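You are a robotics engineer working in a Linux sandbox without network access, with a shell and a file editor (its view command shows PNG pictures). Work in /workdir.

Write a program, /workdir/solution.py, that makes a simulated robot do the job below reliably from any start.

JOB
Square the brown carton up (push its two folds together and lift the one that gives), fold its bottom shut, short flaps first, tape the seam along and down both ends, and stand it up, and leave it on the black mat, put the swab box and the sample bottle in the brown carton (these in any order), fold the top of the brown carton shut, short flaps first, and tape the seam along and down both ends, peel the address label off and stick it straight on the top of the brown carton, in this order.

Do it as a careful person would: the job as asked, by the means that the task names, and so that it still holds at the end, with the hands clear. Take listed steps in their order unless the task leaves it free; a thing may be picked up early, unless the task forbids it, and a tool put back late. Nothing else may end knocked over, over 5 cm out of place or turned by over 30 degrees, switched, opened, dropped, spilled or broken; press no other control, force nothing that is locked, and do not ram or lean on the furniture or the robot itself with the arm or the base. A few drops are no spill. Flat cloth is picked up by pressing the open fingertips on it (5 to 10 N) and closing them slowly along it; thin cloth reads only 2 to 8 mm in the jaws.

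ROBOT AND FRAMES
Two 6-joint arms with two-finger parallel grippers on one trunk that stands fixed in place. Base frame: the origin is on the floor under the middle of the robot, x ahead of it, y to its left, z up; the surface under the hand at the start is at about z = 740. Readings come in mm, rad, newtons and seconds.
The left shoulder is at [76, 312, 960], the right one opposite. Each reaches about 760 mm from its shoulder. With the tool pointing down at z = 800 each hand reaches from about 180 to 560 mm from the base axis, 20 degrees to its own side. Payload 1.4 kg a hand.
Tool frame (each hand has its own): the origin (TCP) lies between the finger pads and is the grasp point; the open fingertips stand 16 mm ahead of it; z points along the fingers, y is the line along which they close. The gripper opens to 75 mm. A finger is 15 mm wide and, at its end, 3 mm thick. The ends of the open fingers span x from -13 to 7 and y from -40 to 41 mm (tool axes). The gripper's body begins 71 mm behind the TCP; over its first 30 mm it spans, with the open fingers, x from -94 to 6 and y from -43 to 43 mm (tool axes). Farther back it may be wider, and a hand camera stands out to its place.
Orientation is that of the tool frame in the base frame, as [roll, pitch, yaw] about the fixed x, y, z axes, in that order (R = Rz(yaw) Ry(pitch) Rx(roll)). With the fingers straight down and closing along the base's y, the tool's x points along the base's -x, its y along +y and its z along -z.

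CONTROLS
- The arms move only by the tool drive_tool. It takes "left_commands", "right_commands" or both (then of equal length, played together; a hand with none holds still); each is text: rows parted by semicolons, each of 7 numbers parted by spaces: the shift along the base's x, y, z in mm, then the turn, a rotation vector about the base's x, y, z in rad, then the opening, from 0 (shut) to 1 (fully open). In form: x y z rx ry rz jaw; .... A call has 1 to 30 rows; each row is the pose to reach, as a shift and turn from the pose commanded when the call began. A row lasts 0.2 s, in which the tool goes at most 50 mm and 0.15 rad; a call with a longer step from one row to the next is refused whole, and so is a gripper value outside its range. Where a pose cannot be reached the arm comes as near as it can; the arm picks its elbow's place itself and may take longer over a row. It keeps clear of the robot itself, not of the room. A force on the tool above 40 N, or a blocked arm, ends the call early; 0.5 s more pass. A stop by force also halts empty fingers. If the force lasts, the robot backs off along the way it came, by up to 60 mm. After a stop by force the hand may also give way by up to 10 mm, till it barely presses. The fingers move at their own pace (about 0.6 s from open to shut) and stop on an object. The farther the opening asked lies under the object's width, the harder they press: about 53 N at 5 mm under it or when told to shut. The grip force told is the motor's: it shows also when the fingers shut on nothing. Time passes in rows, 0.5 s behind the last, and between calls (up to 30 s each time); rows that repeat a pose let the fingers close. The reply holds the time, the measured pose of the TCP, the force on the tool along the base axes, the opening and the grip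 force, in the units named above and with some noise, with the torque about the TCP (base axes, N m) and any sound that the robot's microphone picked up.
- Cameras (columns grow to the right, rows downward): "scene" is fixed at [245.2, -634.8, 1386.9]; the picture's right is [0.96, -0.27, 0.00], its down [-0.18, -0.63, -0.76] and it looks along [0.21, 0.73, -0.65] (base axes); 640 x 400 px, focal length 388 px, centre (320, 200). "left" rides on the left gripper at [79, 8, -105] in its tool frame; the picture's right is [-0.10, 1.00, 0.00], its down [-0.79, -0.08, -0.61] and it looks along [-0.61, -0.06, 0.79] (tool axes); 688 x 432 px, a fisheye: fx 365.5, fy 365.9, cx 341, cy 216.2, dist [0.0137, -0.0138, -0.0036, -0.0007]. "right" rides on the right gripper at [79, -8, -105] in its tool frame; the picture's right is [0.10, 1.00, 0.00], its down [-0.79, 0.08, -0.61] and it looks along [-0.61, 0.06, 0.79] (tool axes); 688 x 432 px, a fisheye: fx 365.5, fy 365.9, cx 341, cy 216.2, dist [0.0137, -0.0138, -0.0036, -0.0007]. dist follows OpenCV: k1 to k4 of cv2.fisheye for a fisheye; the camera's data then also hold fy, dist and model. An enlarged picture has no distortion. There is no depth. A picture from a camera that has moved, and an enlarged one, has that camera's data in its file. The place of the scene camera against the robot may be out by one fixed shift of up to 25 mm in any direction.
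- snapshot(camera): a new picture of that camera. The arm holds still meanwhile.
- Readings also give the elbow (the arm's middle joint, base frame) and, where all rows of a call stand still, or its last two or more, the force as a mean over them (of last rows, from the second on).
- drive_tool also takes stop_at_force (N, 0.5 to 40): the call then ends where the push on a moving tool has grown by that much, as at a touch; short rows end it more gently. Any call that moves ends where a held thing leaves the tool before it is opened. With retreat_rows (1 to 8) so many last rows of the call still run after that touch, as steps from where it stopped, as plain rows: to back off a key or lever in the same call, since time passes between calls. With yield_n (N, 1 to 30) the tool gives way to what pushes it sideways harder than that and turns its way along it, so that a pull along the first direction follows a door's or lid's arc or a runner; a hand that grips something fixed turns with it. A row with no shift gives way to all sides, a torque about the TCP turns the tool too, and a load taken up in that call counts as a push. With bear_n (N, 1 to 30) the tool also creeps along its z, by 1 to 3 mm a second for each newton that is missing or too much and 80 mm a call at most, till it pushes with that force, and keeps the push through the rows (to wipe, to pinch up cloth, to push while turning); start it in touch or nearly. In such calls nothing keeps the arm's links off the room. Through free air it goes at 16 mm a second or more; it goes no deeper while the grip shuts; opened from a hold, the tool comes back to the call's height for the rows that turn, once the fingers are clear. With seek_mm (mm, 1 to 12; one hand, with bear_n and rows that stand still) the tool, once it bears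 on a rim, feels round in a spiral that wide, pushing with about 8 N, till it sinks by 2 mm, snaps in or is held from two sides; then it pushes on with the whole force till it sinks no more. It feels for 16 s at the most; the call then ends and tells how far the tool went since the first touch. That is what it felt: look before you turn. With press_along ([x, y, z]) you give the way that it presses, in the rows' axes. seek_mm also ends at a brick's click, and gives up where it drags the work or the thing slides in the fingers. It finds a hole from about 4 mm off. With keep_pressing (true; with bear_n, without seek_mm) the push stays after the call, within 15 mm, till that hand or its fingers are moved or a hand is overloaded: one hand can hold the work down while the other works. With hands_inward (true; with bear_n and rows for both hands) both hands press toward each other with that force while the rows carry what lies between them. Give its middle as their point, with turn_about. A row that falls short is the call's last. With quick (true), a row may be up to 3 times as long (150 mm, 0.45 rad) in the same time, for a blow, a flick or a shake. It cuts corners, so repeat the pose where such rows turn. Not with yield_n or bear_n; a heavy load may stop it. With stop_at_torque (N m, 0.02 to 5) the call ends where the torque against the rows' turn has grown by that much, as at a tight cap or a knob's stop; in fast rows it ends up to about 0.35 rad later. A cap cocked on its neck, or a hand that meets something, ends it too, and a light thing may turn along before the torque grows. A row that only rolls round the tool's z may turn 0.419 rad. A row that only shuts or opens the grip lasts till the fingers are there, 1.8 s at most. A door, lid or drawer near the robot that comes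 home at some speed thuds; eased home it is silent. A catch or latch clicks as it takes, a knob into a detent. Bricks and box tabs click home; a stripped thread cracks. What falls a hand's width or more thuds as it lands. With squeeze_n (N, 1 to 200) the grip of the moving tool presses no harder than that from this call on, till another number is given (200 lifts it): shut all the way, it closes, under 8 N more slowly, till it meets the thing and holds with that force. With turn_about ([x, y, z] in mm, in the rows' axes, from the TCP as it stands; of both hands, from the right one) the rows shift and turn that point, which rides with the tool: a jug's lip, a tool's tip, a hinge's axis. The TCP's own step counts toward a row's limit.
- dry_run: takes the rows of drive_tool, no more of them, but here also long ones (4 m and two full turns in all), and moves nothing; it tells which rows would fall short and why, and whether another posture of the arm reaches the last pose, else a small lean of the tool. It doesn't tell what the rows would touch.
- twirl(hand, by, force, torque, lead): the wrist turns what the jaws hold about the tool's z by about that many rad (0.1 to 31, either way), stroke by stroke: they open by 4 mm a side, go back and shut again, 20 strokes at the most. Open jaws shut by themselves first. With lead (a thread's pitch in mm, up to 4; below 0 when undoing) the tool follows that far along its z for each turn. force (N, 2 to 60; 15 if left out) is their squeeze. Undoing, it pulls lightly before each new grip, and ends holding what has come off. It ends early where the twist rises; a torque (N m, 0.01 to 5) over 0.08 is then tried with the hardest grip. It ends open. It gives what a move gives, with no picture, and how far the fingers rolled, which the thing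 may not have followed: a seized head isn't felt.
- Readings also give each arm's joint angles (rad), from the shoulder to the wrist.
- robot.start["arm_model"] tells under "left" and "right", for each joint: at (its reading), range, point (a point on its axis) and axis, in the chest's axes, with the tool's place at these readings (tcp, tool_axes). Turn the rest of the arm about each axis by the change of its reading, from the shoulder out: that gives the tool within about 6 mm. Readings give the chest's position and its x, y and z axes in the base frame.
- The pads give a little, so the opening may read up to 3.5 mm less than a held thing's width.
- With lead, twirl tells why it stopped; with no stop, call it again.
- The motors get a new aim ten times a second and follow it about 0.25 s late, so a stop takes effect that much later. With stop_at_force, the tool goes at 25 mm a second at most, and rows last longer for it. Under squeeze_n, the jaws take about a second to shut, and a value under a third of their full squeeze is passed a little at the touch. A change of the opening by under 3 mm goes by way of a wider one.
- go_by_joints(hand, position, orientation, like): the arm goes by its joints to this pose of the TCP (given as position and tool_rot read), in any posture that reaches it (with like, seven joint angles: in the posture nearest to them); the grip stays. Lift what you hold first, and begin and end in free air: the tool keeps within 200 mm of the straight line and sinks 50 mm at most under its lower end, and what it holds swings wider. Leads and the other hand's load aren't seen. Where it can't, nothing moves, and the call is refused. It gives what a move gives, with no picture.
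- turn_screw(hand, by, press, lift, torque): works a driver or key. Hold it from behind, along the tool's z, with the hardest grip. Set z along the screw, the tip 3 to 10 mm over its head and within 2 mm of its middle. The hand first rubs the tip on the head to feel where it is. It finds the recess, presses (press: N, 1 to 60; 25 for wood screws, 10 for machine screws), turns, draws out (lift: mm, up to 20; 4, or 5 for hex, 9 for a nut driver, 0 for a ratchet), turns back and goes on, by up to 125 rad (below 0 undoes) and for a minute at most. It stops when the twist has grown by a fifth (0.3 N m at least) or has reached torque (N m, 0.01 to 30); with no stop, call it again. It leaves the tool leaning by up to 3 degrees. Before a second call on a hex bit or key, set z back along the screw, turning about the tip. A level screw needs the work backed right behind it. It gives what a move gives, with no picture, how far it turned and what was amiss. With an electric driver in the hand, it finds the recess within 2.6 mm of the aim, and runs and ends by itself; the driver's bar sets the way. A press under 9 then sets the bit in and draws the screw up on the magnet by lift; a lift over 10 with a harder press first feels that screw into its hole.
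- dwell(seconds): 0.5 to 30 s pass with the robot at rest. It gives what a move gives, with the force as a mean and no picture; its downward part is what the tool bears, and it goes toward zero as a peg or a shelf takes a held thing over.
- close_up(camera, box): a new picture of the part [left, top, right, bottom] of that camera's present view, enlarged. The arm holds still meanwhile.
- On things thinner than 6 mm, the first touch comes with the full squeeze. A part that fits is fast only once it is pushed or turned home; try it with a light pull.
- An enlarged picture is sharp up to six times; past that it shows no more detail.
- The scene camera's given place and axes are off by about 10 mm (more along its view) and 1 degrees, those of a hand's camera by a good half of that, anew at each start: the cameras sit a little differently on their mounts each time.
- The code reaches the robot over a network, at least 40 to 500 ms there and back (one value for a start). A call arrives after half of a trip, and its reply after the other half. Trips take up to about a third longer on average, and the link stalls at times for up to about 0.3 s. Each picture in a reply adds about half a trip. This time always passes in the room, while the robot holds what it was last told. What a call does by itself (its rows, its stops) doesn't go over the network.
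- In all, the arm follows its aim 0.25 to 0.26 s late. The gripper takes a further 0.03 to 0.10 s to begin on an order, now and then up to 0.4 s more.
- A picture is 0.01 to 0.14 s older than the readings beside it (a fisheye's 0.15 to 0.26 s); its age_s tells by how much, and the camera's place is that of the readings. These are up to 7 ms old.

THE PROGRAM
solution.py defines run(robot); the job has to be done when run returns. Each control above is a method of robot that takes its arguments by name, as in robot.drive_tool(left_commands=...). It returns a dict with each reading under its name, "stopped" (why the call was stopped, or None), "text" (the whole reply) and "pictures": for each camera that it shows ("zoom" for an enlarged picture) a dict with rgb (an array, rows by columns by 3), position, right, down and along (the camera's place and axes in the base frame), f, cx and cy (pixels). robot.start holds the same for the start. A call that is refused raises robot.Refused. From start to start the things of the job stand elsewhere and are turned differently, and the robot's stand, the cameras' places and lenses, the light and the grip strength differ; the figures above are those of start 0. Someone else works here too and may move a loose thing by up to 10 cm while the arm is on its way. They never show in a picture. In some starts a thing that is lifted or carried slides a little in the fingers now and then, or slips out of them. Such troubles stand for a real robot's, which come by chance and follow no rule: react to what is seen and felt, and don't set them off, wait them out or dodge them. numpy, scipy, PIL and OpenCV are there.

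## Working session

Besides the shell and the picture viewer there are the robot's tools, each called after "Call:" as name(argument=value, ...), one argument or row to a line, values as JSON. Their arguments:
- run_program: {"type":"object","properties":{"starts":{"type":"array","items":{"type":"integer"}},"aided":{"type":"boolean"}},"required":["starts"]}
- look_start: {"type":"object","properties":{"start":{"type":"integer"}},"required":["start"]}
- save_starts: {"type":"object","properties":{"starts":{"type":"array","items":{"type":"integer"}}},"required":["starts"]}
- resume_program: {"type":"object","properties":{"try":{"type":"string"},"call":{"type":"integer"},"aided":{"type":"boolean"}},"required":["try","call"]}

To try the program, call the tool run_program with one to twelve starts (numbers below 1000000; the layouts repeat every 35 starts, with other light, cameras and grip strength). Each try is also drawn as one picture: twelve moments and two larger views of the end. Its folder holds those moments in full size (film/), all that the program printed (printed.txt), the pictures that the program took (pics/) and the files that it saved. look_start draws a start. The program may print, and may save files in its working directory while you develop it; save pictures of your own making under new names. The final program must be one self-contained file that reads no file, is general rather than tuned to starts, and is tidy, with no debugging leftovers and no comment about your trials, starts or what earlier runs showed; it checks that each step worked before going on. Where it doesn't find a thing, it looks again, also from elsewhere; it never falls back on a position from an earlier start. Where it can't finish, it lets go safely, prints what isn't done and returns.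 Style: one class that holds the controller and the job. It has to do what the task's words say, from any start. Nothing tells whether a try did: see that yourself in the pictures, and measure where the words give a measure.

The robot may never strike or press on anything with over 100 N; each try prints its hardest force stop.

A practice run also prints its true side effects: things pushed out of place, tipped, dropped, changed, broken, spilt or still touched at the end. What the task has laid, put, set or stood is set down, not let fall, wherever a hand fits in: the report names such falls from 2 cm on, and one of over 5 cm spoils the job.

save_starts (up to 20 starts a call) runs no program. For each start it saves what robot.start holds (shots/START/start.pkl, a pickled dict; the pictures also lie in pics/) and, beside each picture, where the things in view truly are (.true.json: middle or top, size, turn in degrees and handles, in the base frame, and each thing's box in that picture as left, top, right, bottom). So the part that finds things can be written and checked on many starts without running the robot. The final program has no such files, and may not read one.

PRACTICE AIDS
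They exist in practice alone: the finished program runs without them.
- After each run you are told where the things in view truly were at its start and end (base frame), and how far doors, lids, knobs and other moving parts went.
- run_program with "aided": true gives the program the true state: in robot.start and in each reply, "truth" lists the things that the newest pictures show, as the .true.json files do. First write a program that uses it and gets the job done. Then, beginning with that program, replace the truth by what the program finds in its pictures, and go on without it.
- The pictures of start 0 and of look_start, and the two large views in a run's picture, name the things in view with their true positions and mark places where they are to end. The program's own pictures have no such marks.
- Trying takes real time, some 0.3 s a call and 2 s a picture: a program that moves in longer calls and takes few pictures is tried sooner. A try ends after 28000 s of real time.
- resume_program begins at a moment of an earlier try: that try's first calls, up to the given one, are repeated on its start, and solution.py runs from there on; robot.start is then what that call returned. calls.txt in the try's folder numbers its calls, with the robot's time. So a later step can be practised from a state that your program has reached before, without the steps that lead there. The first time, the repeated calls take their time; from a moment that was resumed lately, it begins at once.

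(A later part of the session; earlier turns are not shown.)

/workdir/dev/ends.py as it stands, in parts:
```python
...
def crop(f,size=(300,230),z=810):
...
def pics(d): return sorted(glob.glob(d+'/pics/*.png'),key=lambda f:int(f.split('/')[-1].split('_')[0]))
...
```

View /workdir/view/ends113.png

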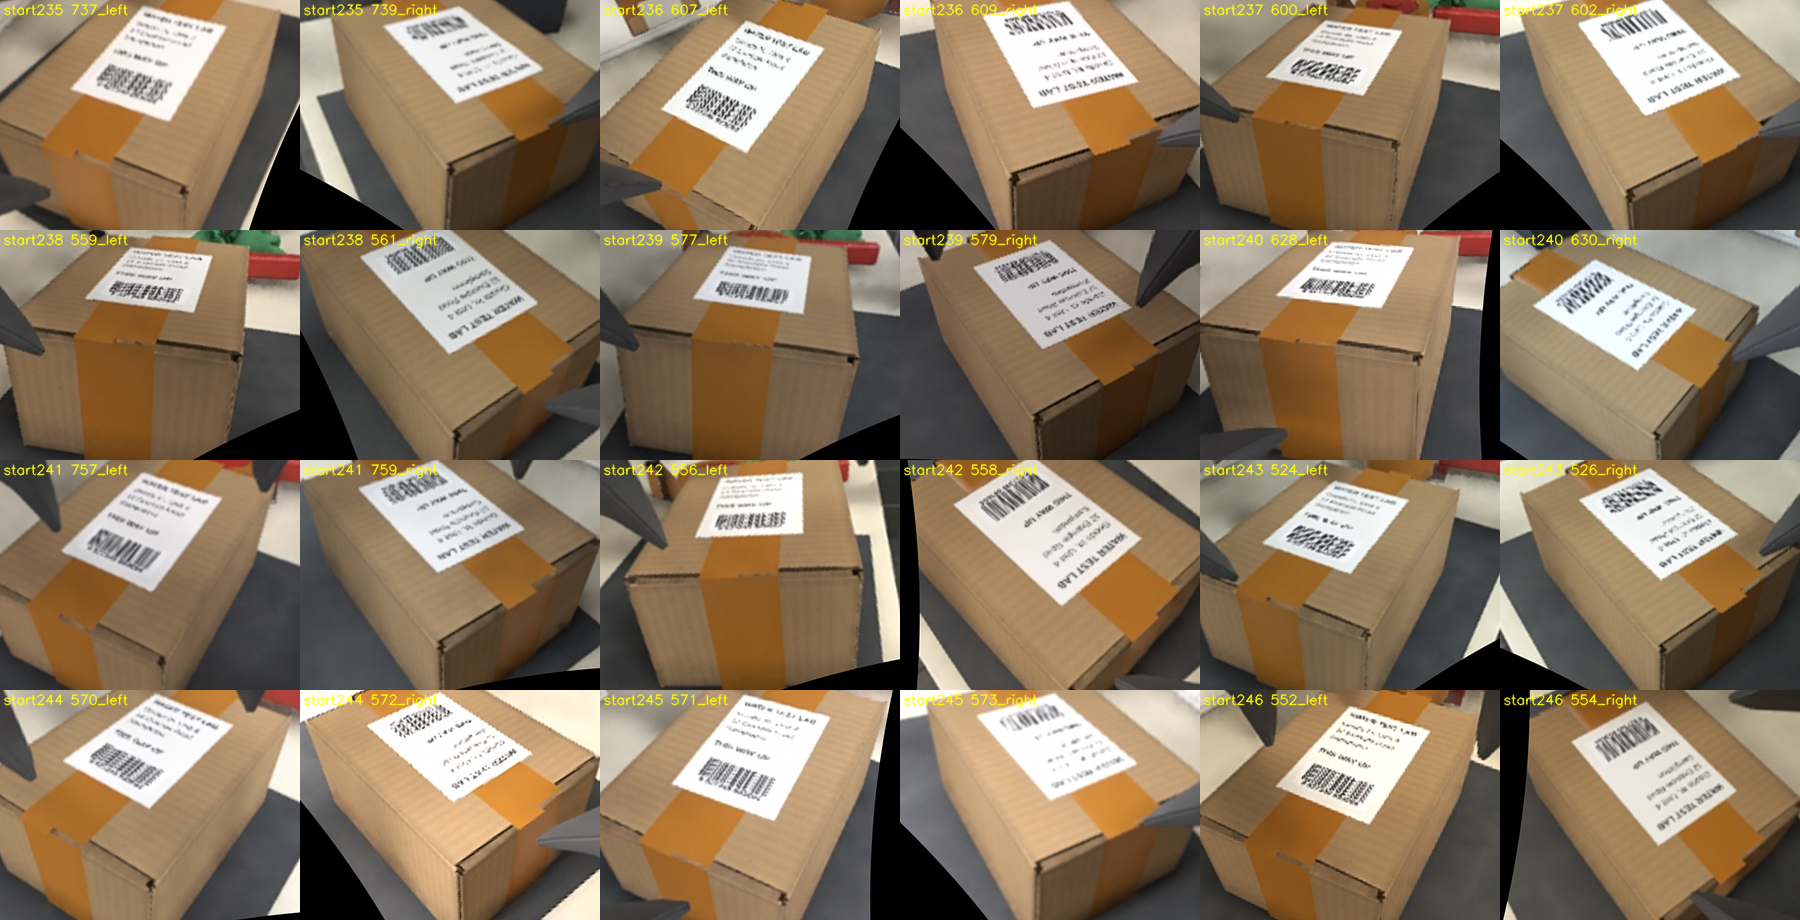

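View /workdir/view/inside113.png

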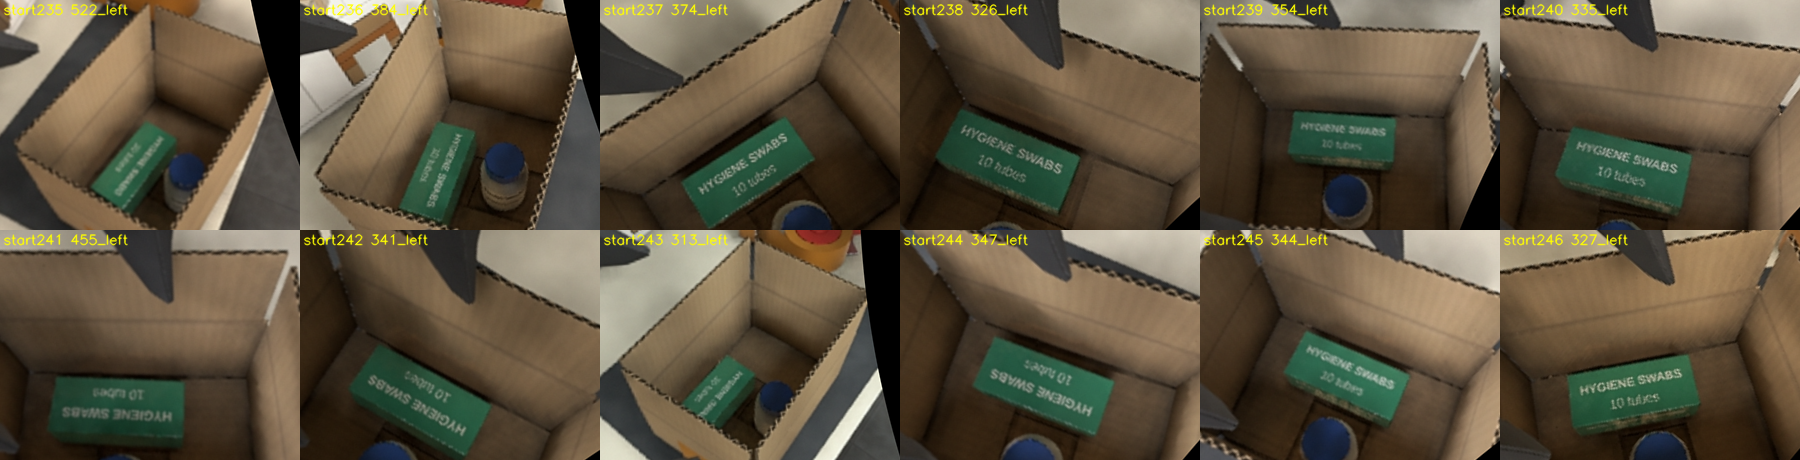

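```bash
cd /workdir; grep -n -E '^MAT_SIZE|^SIDE|^END|SIDE, END' src/b_things.py; cat > dev/bottoms.py <<'EOF'
import sys; sys.path.insert(0,'dev')
from ends import *
ims=[]
for d in sorted(glob.glob('runs/%s_*'%sys.argv[1])):
    P=pics(d); got=[]
    for i,f in enumerate(P):
        j=json.load(open(f[:-4]+'.json'))
        im=cv2.imread(f); b,g,r=[np.log(x.astype('f4')+2) for x in cv2.split(cv2.GaussianBlur(im,(0,0),1.2))]
        orange=((r-b)>1.15)&((r-g)<0.62)&((r-g)>0.2)&(r>4.7)
        if 'left' in f and orange[10:300,200:480].sum()>1800 and i+1<len(P) and 'right' in P[i+1] and i>20:
            got=[f,P[i+1]]; break
    ims+= [crop(f) for f in got] if got else [np.zeros((230,300,3),'u1')]*2
while len(ims)%6: ims.append(ims[0]*0)
cv2.imwrite('view/a.png',np.vstack([np.hstack(ims[i:i+6]) for i in range(0,len(ims),6)]))
EOF
python3 dev/bottoms.py 113; python3 - <<'EOF'
import numpy as np
# mat centre, carton front-wall middle, back-wall middle, left/right wall middles, carton yaw, label middle + yaw
D={235:((485,-150),(515,-67),(372,-82),(438,27),(450,-176),-87,(442,-76),-176),236:((335,-50),(455,-70),(312,-74),(385,30),(382,-174),-91,(381,-75),178),
237:((435,-50),(521,-65),(378,-79),(442,29),(457,-174),-86,(452,-71),-176),238:((435,50),(533,-10),(390,-19),(459,88),(464,-116),-89,(459,-16),-179),
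239:((385,-50),(505,-69),(361,-69),(436,33),(431,-170),-91,(432,-70),178),240:((435,-50),(529,-71),(386,-86),(449,23),(465,-180),-85,(458,-81),-175),
241:((335,50),(454,-13),(311,-20),(382,85),(383,-118),-90,(380,-18),180),242:((485,0),(515,-50),(373,-66),(435,44),(453,-159),-85,(444,-60),-175),
243:((485,-100),(536,-62),(393,-75),(460,33),(469,-171),-87,(466,-72),-177),244:((485,50),(540,-11),(397,-20),(466,87),(470,-117),-89,(468,-20),-180),
245:((435,-50),(521,-84),(378,-101),(440,9),(459,-194),-85,(447,-94),-172),246:((435,-50),(513,-66),(370,-81),(435,28),(447,-175),-87,(439,-77),-176)}
for s,(m,f,b,l,r,y,lab,ly) in D.items():
    m,f,b,l,r,lab=map(np.array,(m,f,b,l,r,lab)); c=(f+b)/2
    C=np.array([c+i*(f-b)/2+j*(l-r)/2 for i in(1,-1) for j in (1,-1)])
    print(s,'farthest corner from mat middle',np.abs(C-m).max(0),'label off',(lab-c),'turn',(ly-(y-90)+180)%360-180)
EOF
```

```text
4:MAT_SIZE, FLAT_SIZE = (290, 390), (241, 342)
14:END, SIDE, BOARD, FLAP = 103.5, 73.5, 3.5, 70.0  # the carton's half length, half width, board and flaps
235 farthest corner from mat middle [119.  184.5] label off [-1.5 -1.5] turn 1
236 farthest corner from mat middle [121.5 126. ] label off [-2.5 -3. ] turn -1
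237 farthest corner from mat middle [ 93.5 130.5] label off [2.5 1. ] turn 0
238 farthest corner from mat middle [100.5 171. ] label off [-2.5 -1.5] turn 0
239 farthest corner from mat middle [122.5 120.5] label off [-1. -1.] turn -1
240 farthest corner from mat middle [102.  137.5] label off [ 0.5 -2.5] turn 0
241 farthest corner from mat middle [119.5 171.5] label off [-2.5 -1.5] turn 0
242 farthest corner from mat middle [121.  167.5] label off [ 0. -2.] turn 0
243 farthest corner from mat middle [ 96.5 140. ] label off [ 1.5 -3.5] turn 0
244 farthest corner from mat middle [ 90. 172.] label off [-0.5 -4.5] turn -1
245 farthest corner from mat middle [ 95.5 152.5] label off [-2.5 -1.5] turn 3
246 farthest corner from mat middle [ 84.  132.5] label off [-2.5 -3.5] turn 1
```

View /workdir/view/a.png

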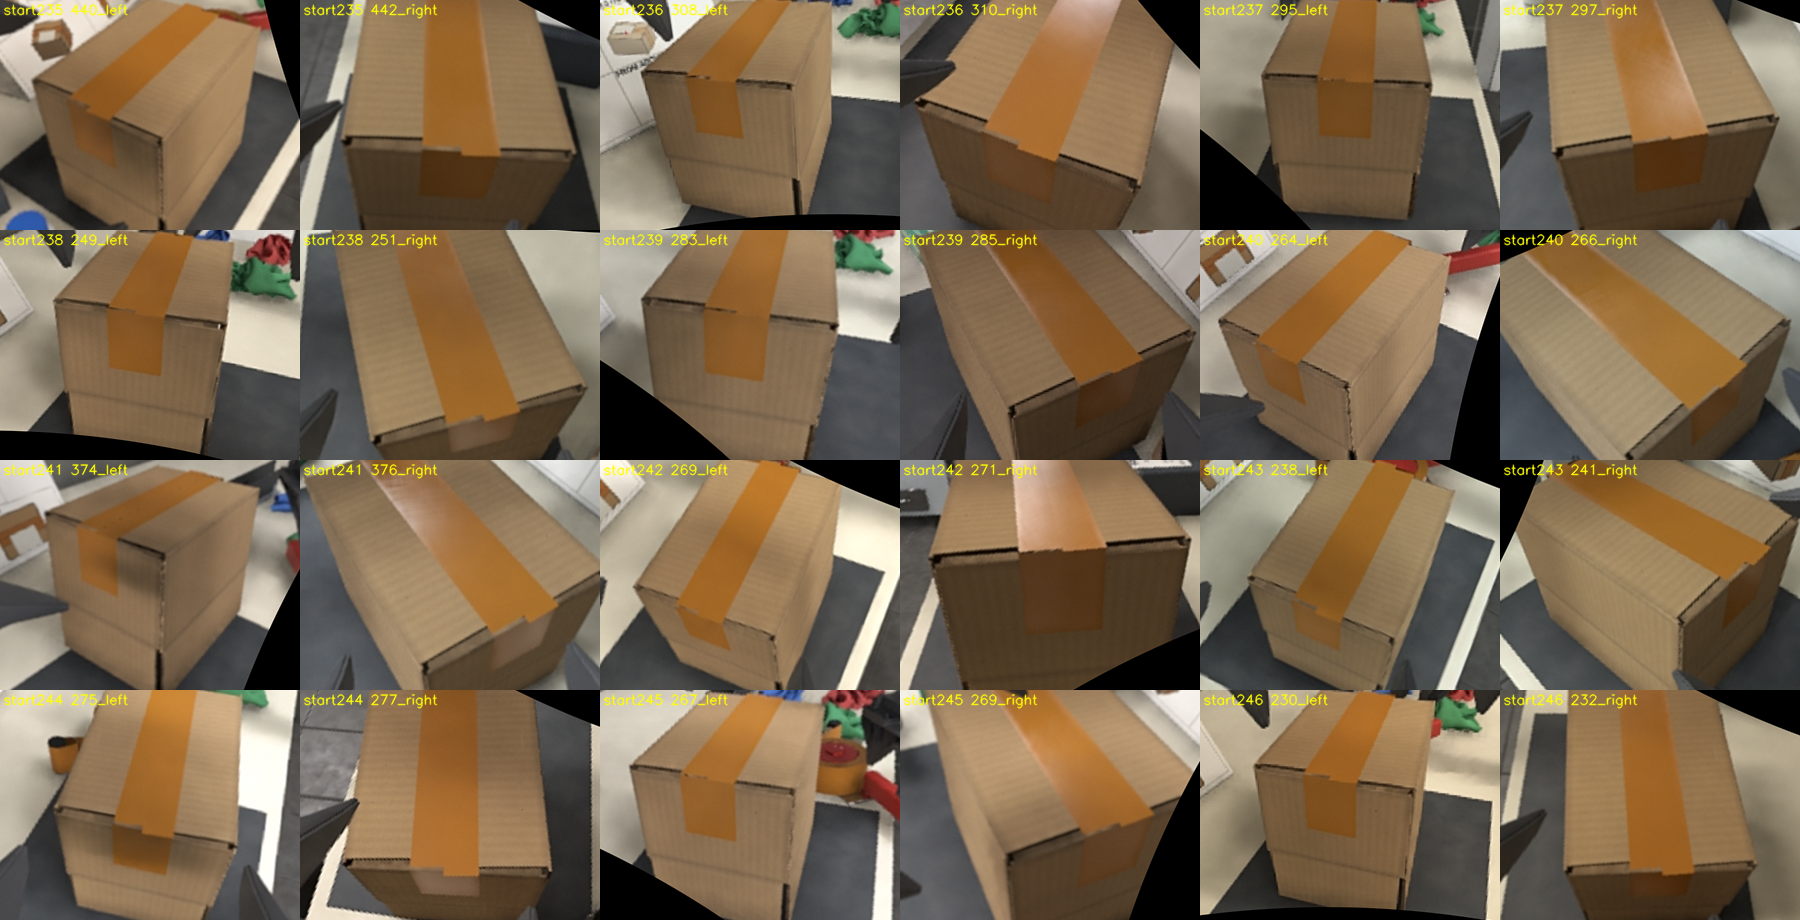

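View /workdir/runs/113_start241/film.png

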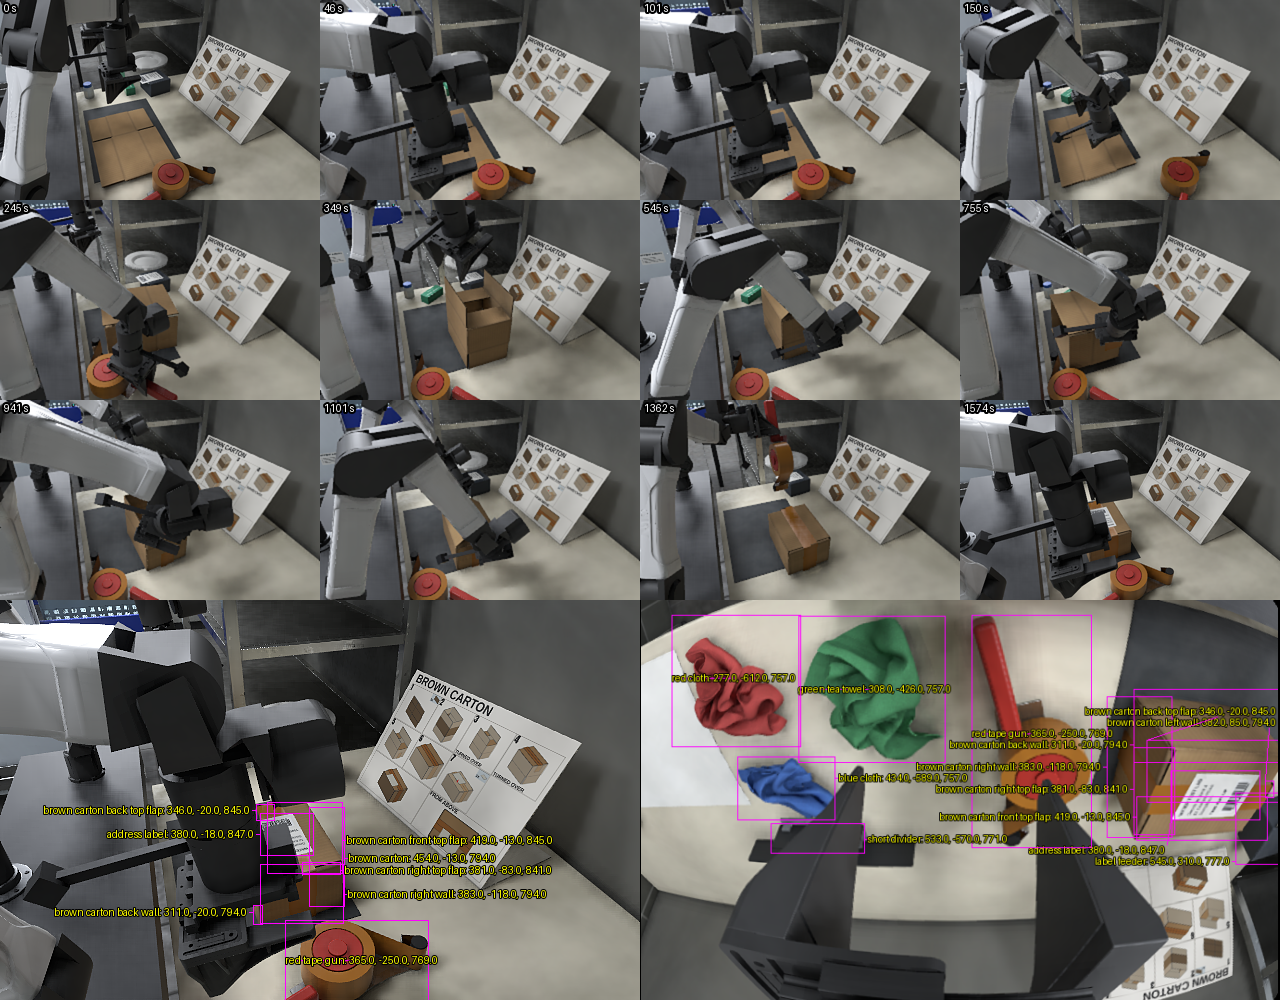

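```bash
cd /workdir; ls runs/113_start240/pics/*.png | xargs -n1 basename | sed 's/.png//' | tr '\n' ' '; echo; python3 - <<'EOF'
import sys; sys.path.insert(0,'dev')
from ends import *
P=pics('runs/113_start240')
sel=[f for f in P if 500<=int(f.split('/')[-1].split('_')[0])<=600][:17]
ims=[cv2.resize(cv2.imread(f),(366,230)) for f in sel]+[cv2.resize(cv2.imread('runs/113_start238/pics/326_left.png'),(366,230))]
for im,f in zip(ims,sel+['238/326_left.png']): cv2.putText(im,f.split('/')[-1][:-4],(3,14),0,.5,(0,255,255),1,cv2.LINE_AA)
while len(ims)%5: ims.append(ims[0]*0)
cv2.imwrite('view/a.png',np.vstack([np.hstack(ims[i:i+5]) for i in range(0,len(ims),5)]))
EOF
cmp solution.py runs/113_start246/solution.py && cmp solution.py backup/final_0300.py && echo same; grep -n -E 'trace|truth|pickle|open\(|imwrite|DEV|start ?[0-9]' solution.py; grep -n -E '^(import|from|class|def run)' solution.py; grep -n 'print(' solution.py; awk 'length>120' solution.py | wc -l; head -24 solution.py; sed -n '/def check_tape/,/^    def [a-z_]*(self/p' solution.py | head -50
```

```text
000_left 000_right 000_scene 001_right 005_right 007_right 010_right 012_right 016_left 019_left 021_left 024_left 026_left 029_right 035_left 037_left 060_left 062_right 072_left 074_right 104_left 106_right 110_right 112_right 132_left 134_right 145_left 147_right 151_left 153_right 172_left 174_right 194_left 196_right 201_right 203_right 212_left 264_left 266_right 268_left 270_right 281_left 283_right 286_left 288_left 309_left 311_left 313_left 335_left 337_left 339_right 349_left 351_right 353_left 355_right 372_left 374_right 394_left 396_right 416_left 419_right 424_right 426_right 433_left 482_left 484_right 487_left 489_left 496_left 498_right 502_right 505_right 512_left 562_left 564_right 568_right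 570_right 587_right 589_left 592_right 596_left 609_right 628_left 630_right 
same
7:from types import SimpleNamespace
9:import cv2
10:import numpy as np
11:from scipy.sparse.csgraph import dijkstra
12:from scipy.spatial.distance import cdist
13:from scipy.spatial.transform import Rotation
511:class Packer:
2336:def run(robot):
2304:            print("Trouble:", trouble)
2331:                print("Not done: " + "; ".join(name for name, _ in steps[number:]))
0
"""Squares, tapes, fills and labels a carton with two arms, guided by the hand cameras.

Lengths are in mm, angles in degrees and forces in N.  The arms' readings are off by some
degrees, so every picture also serves to calibrate them against the edges of the mat.  A place
is (x, y, yaw) on the table.  The carton is worked on with its seam along the base's y.
"""
from types import SimpleNamespace

import cv2
import numpy as np
from scipy.sparse.csgraph import dijkstra
from scipy.spatial.distance import cdist
from scipy.spatial.transform import Rotation

# ----------------------------------------------------------------------------- geometry

X, Y, Z = np.eye(3)
ZERO = np.zeros(3)
DOWN = np.diag([-1.0, 1.0, -1.0])


def vec(*parts):
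    return np.stack(np.broadcast_arrays(*parts), -1).astype(float)

    def check_tape(self, top):
        """Glare or a slanting view may hide the tape, so an end that shows too little is looked at again."""
        self.see_carton(block(2 * SIDE, 2 * END, MAT_TOP, top))
        for again in (True, True, False):
            short = self.tape_lengths(top) < (170, 30, 30)
            if not short.any():
                return
            for (hand, side), missing in zip(SIDES.items(), short[0] | short[1:]):
                if again and missing:
                    self.views.append(self.look(hand, at(self.places["carton"], (0, side * END, top - 20)), novelty=25,
                                                distance=(230, 380), steep=(30, 55), inward=(55, 115)))
        self.taped = None
        raise RuntimeError("the tape does not cover the seam and both ends")

    def taping_leeway(self, place, top, slant):
```

View /workdir/view/a.png

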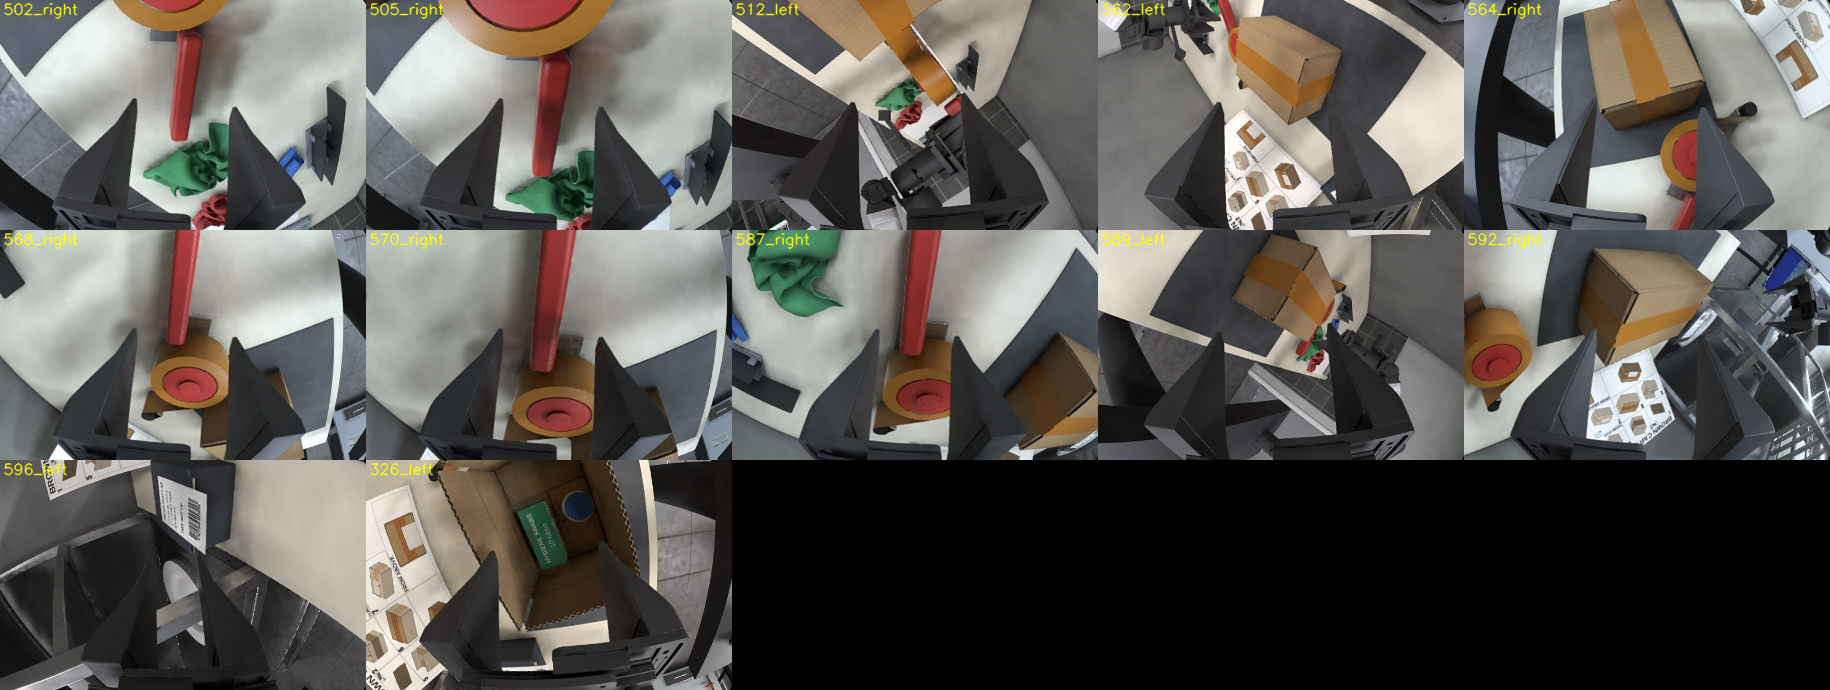

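```bash
cd /workdir; python3 - <<'EOF'
import sys; sys.path.insert(0,'dev')
from ends import *
ims=[crop('runs/113_start240/pics/%s.png'%n,(420,330)) for n in ('482_left','484_right','487_left','489_left','496_left','562_left','564_right','628_left')]
cv2.imwrite('view/a.png',np.vstack([np.hstack(ims[:4]),np.hstack(ims[4:])]))
EOF
```

```text
(no output)
```

View /workdir/view/a.png

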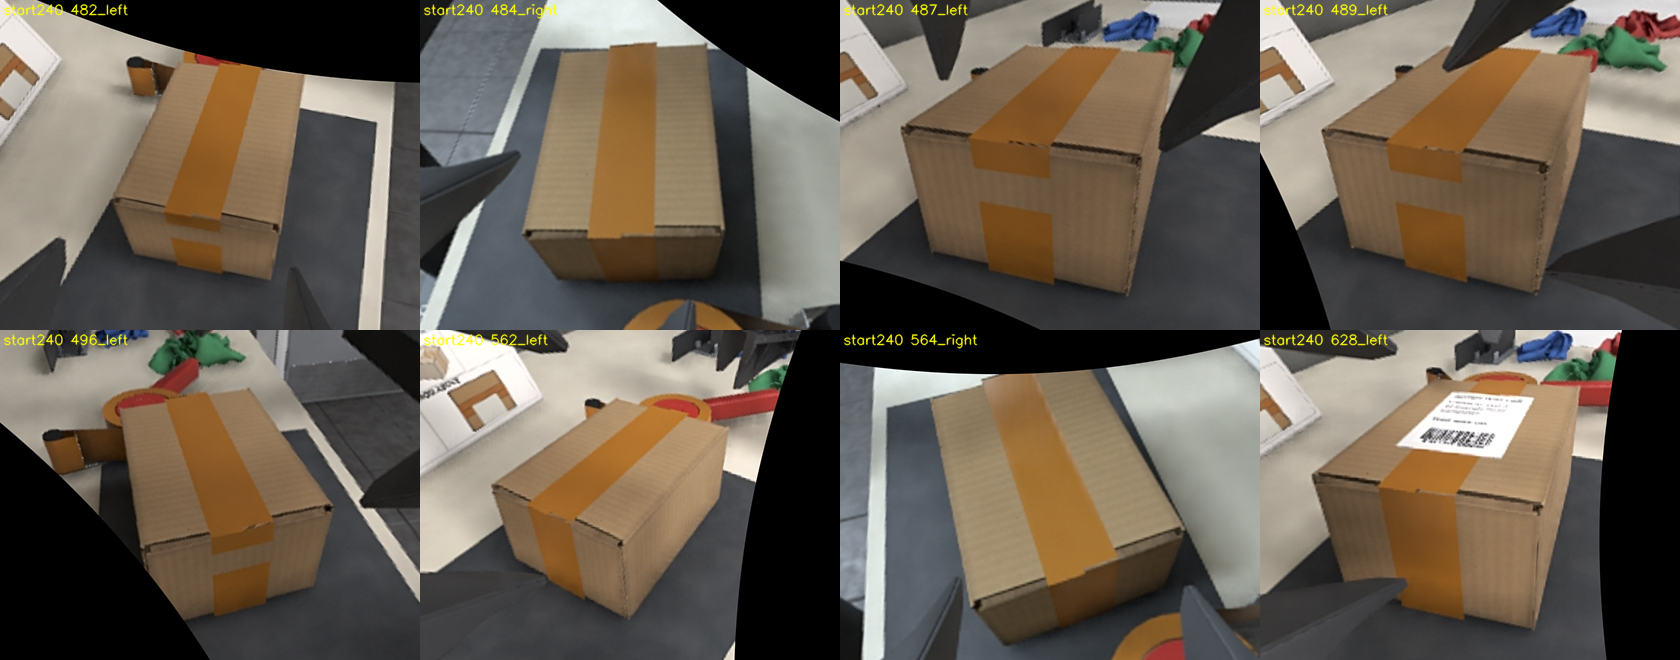

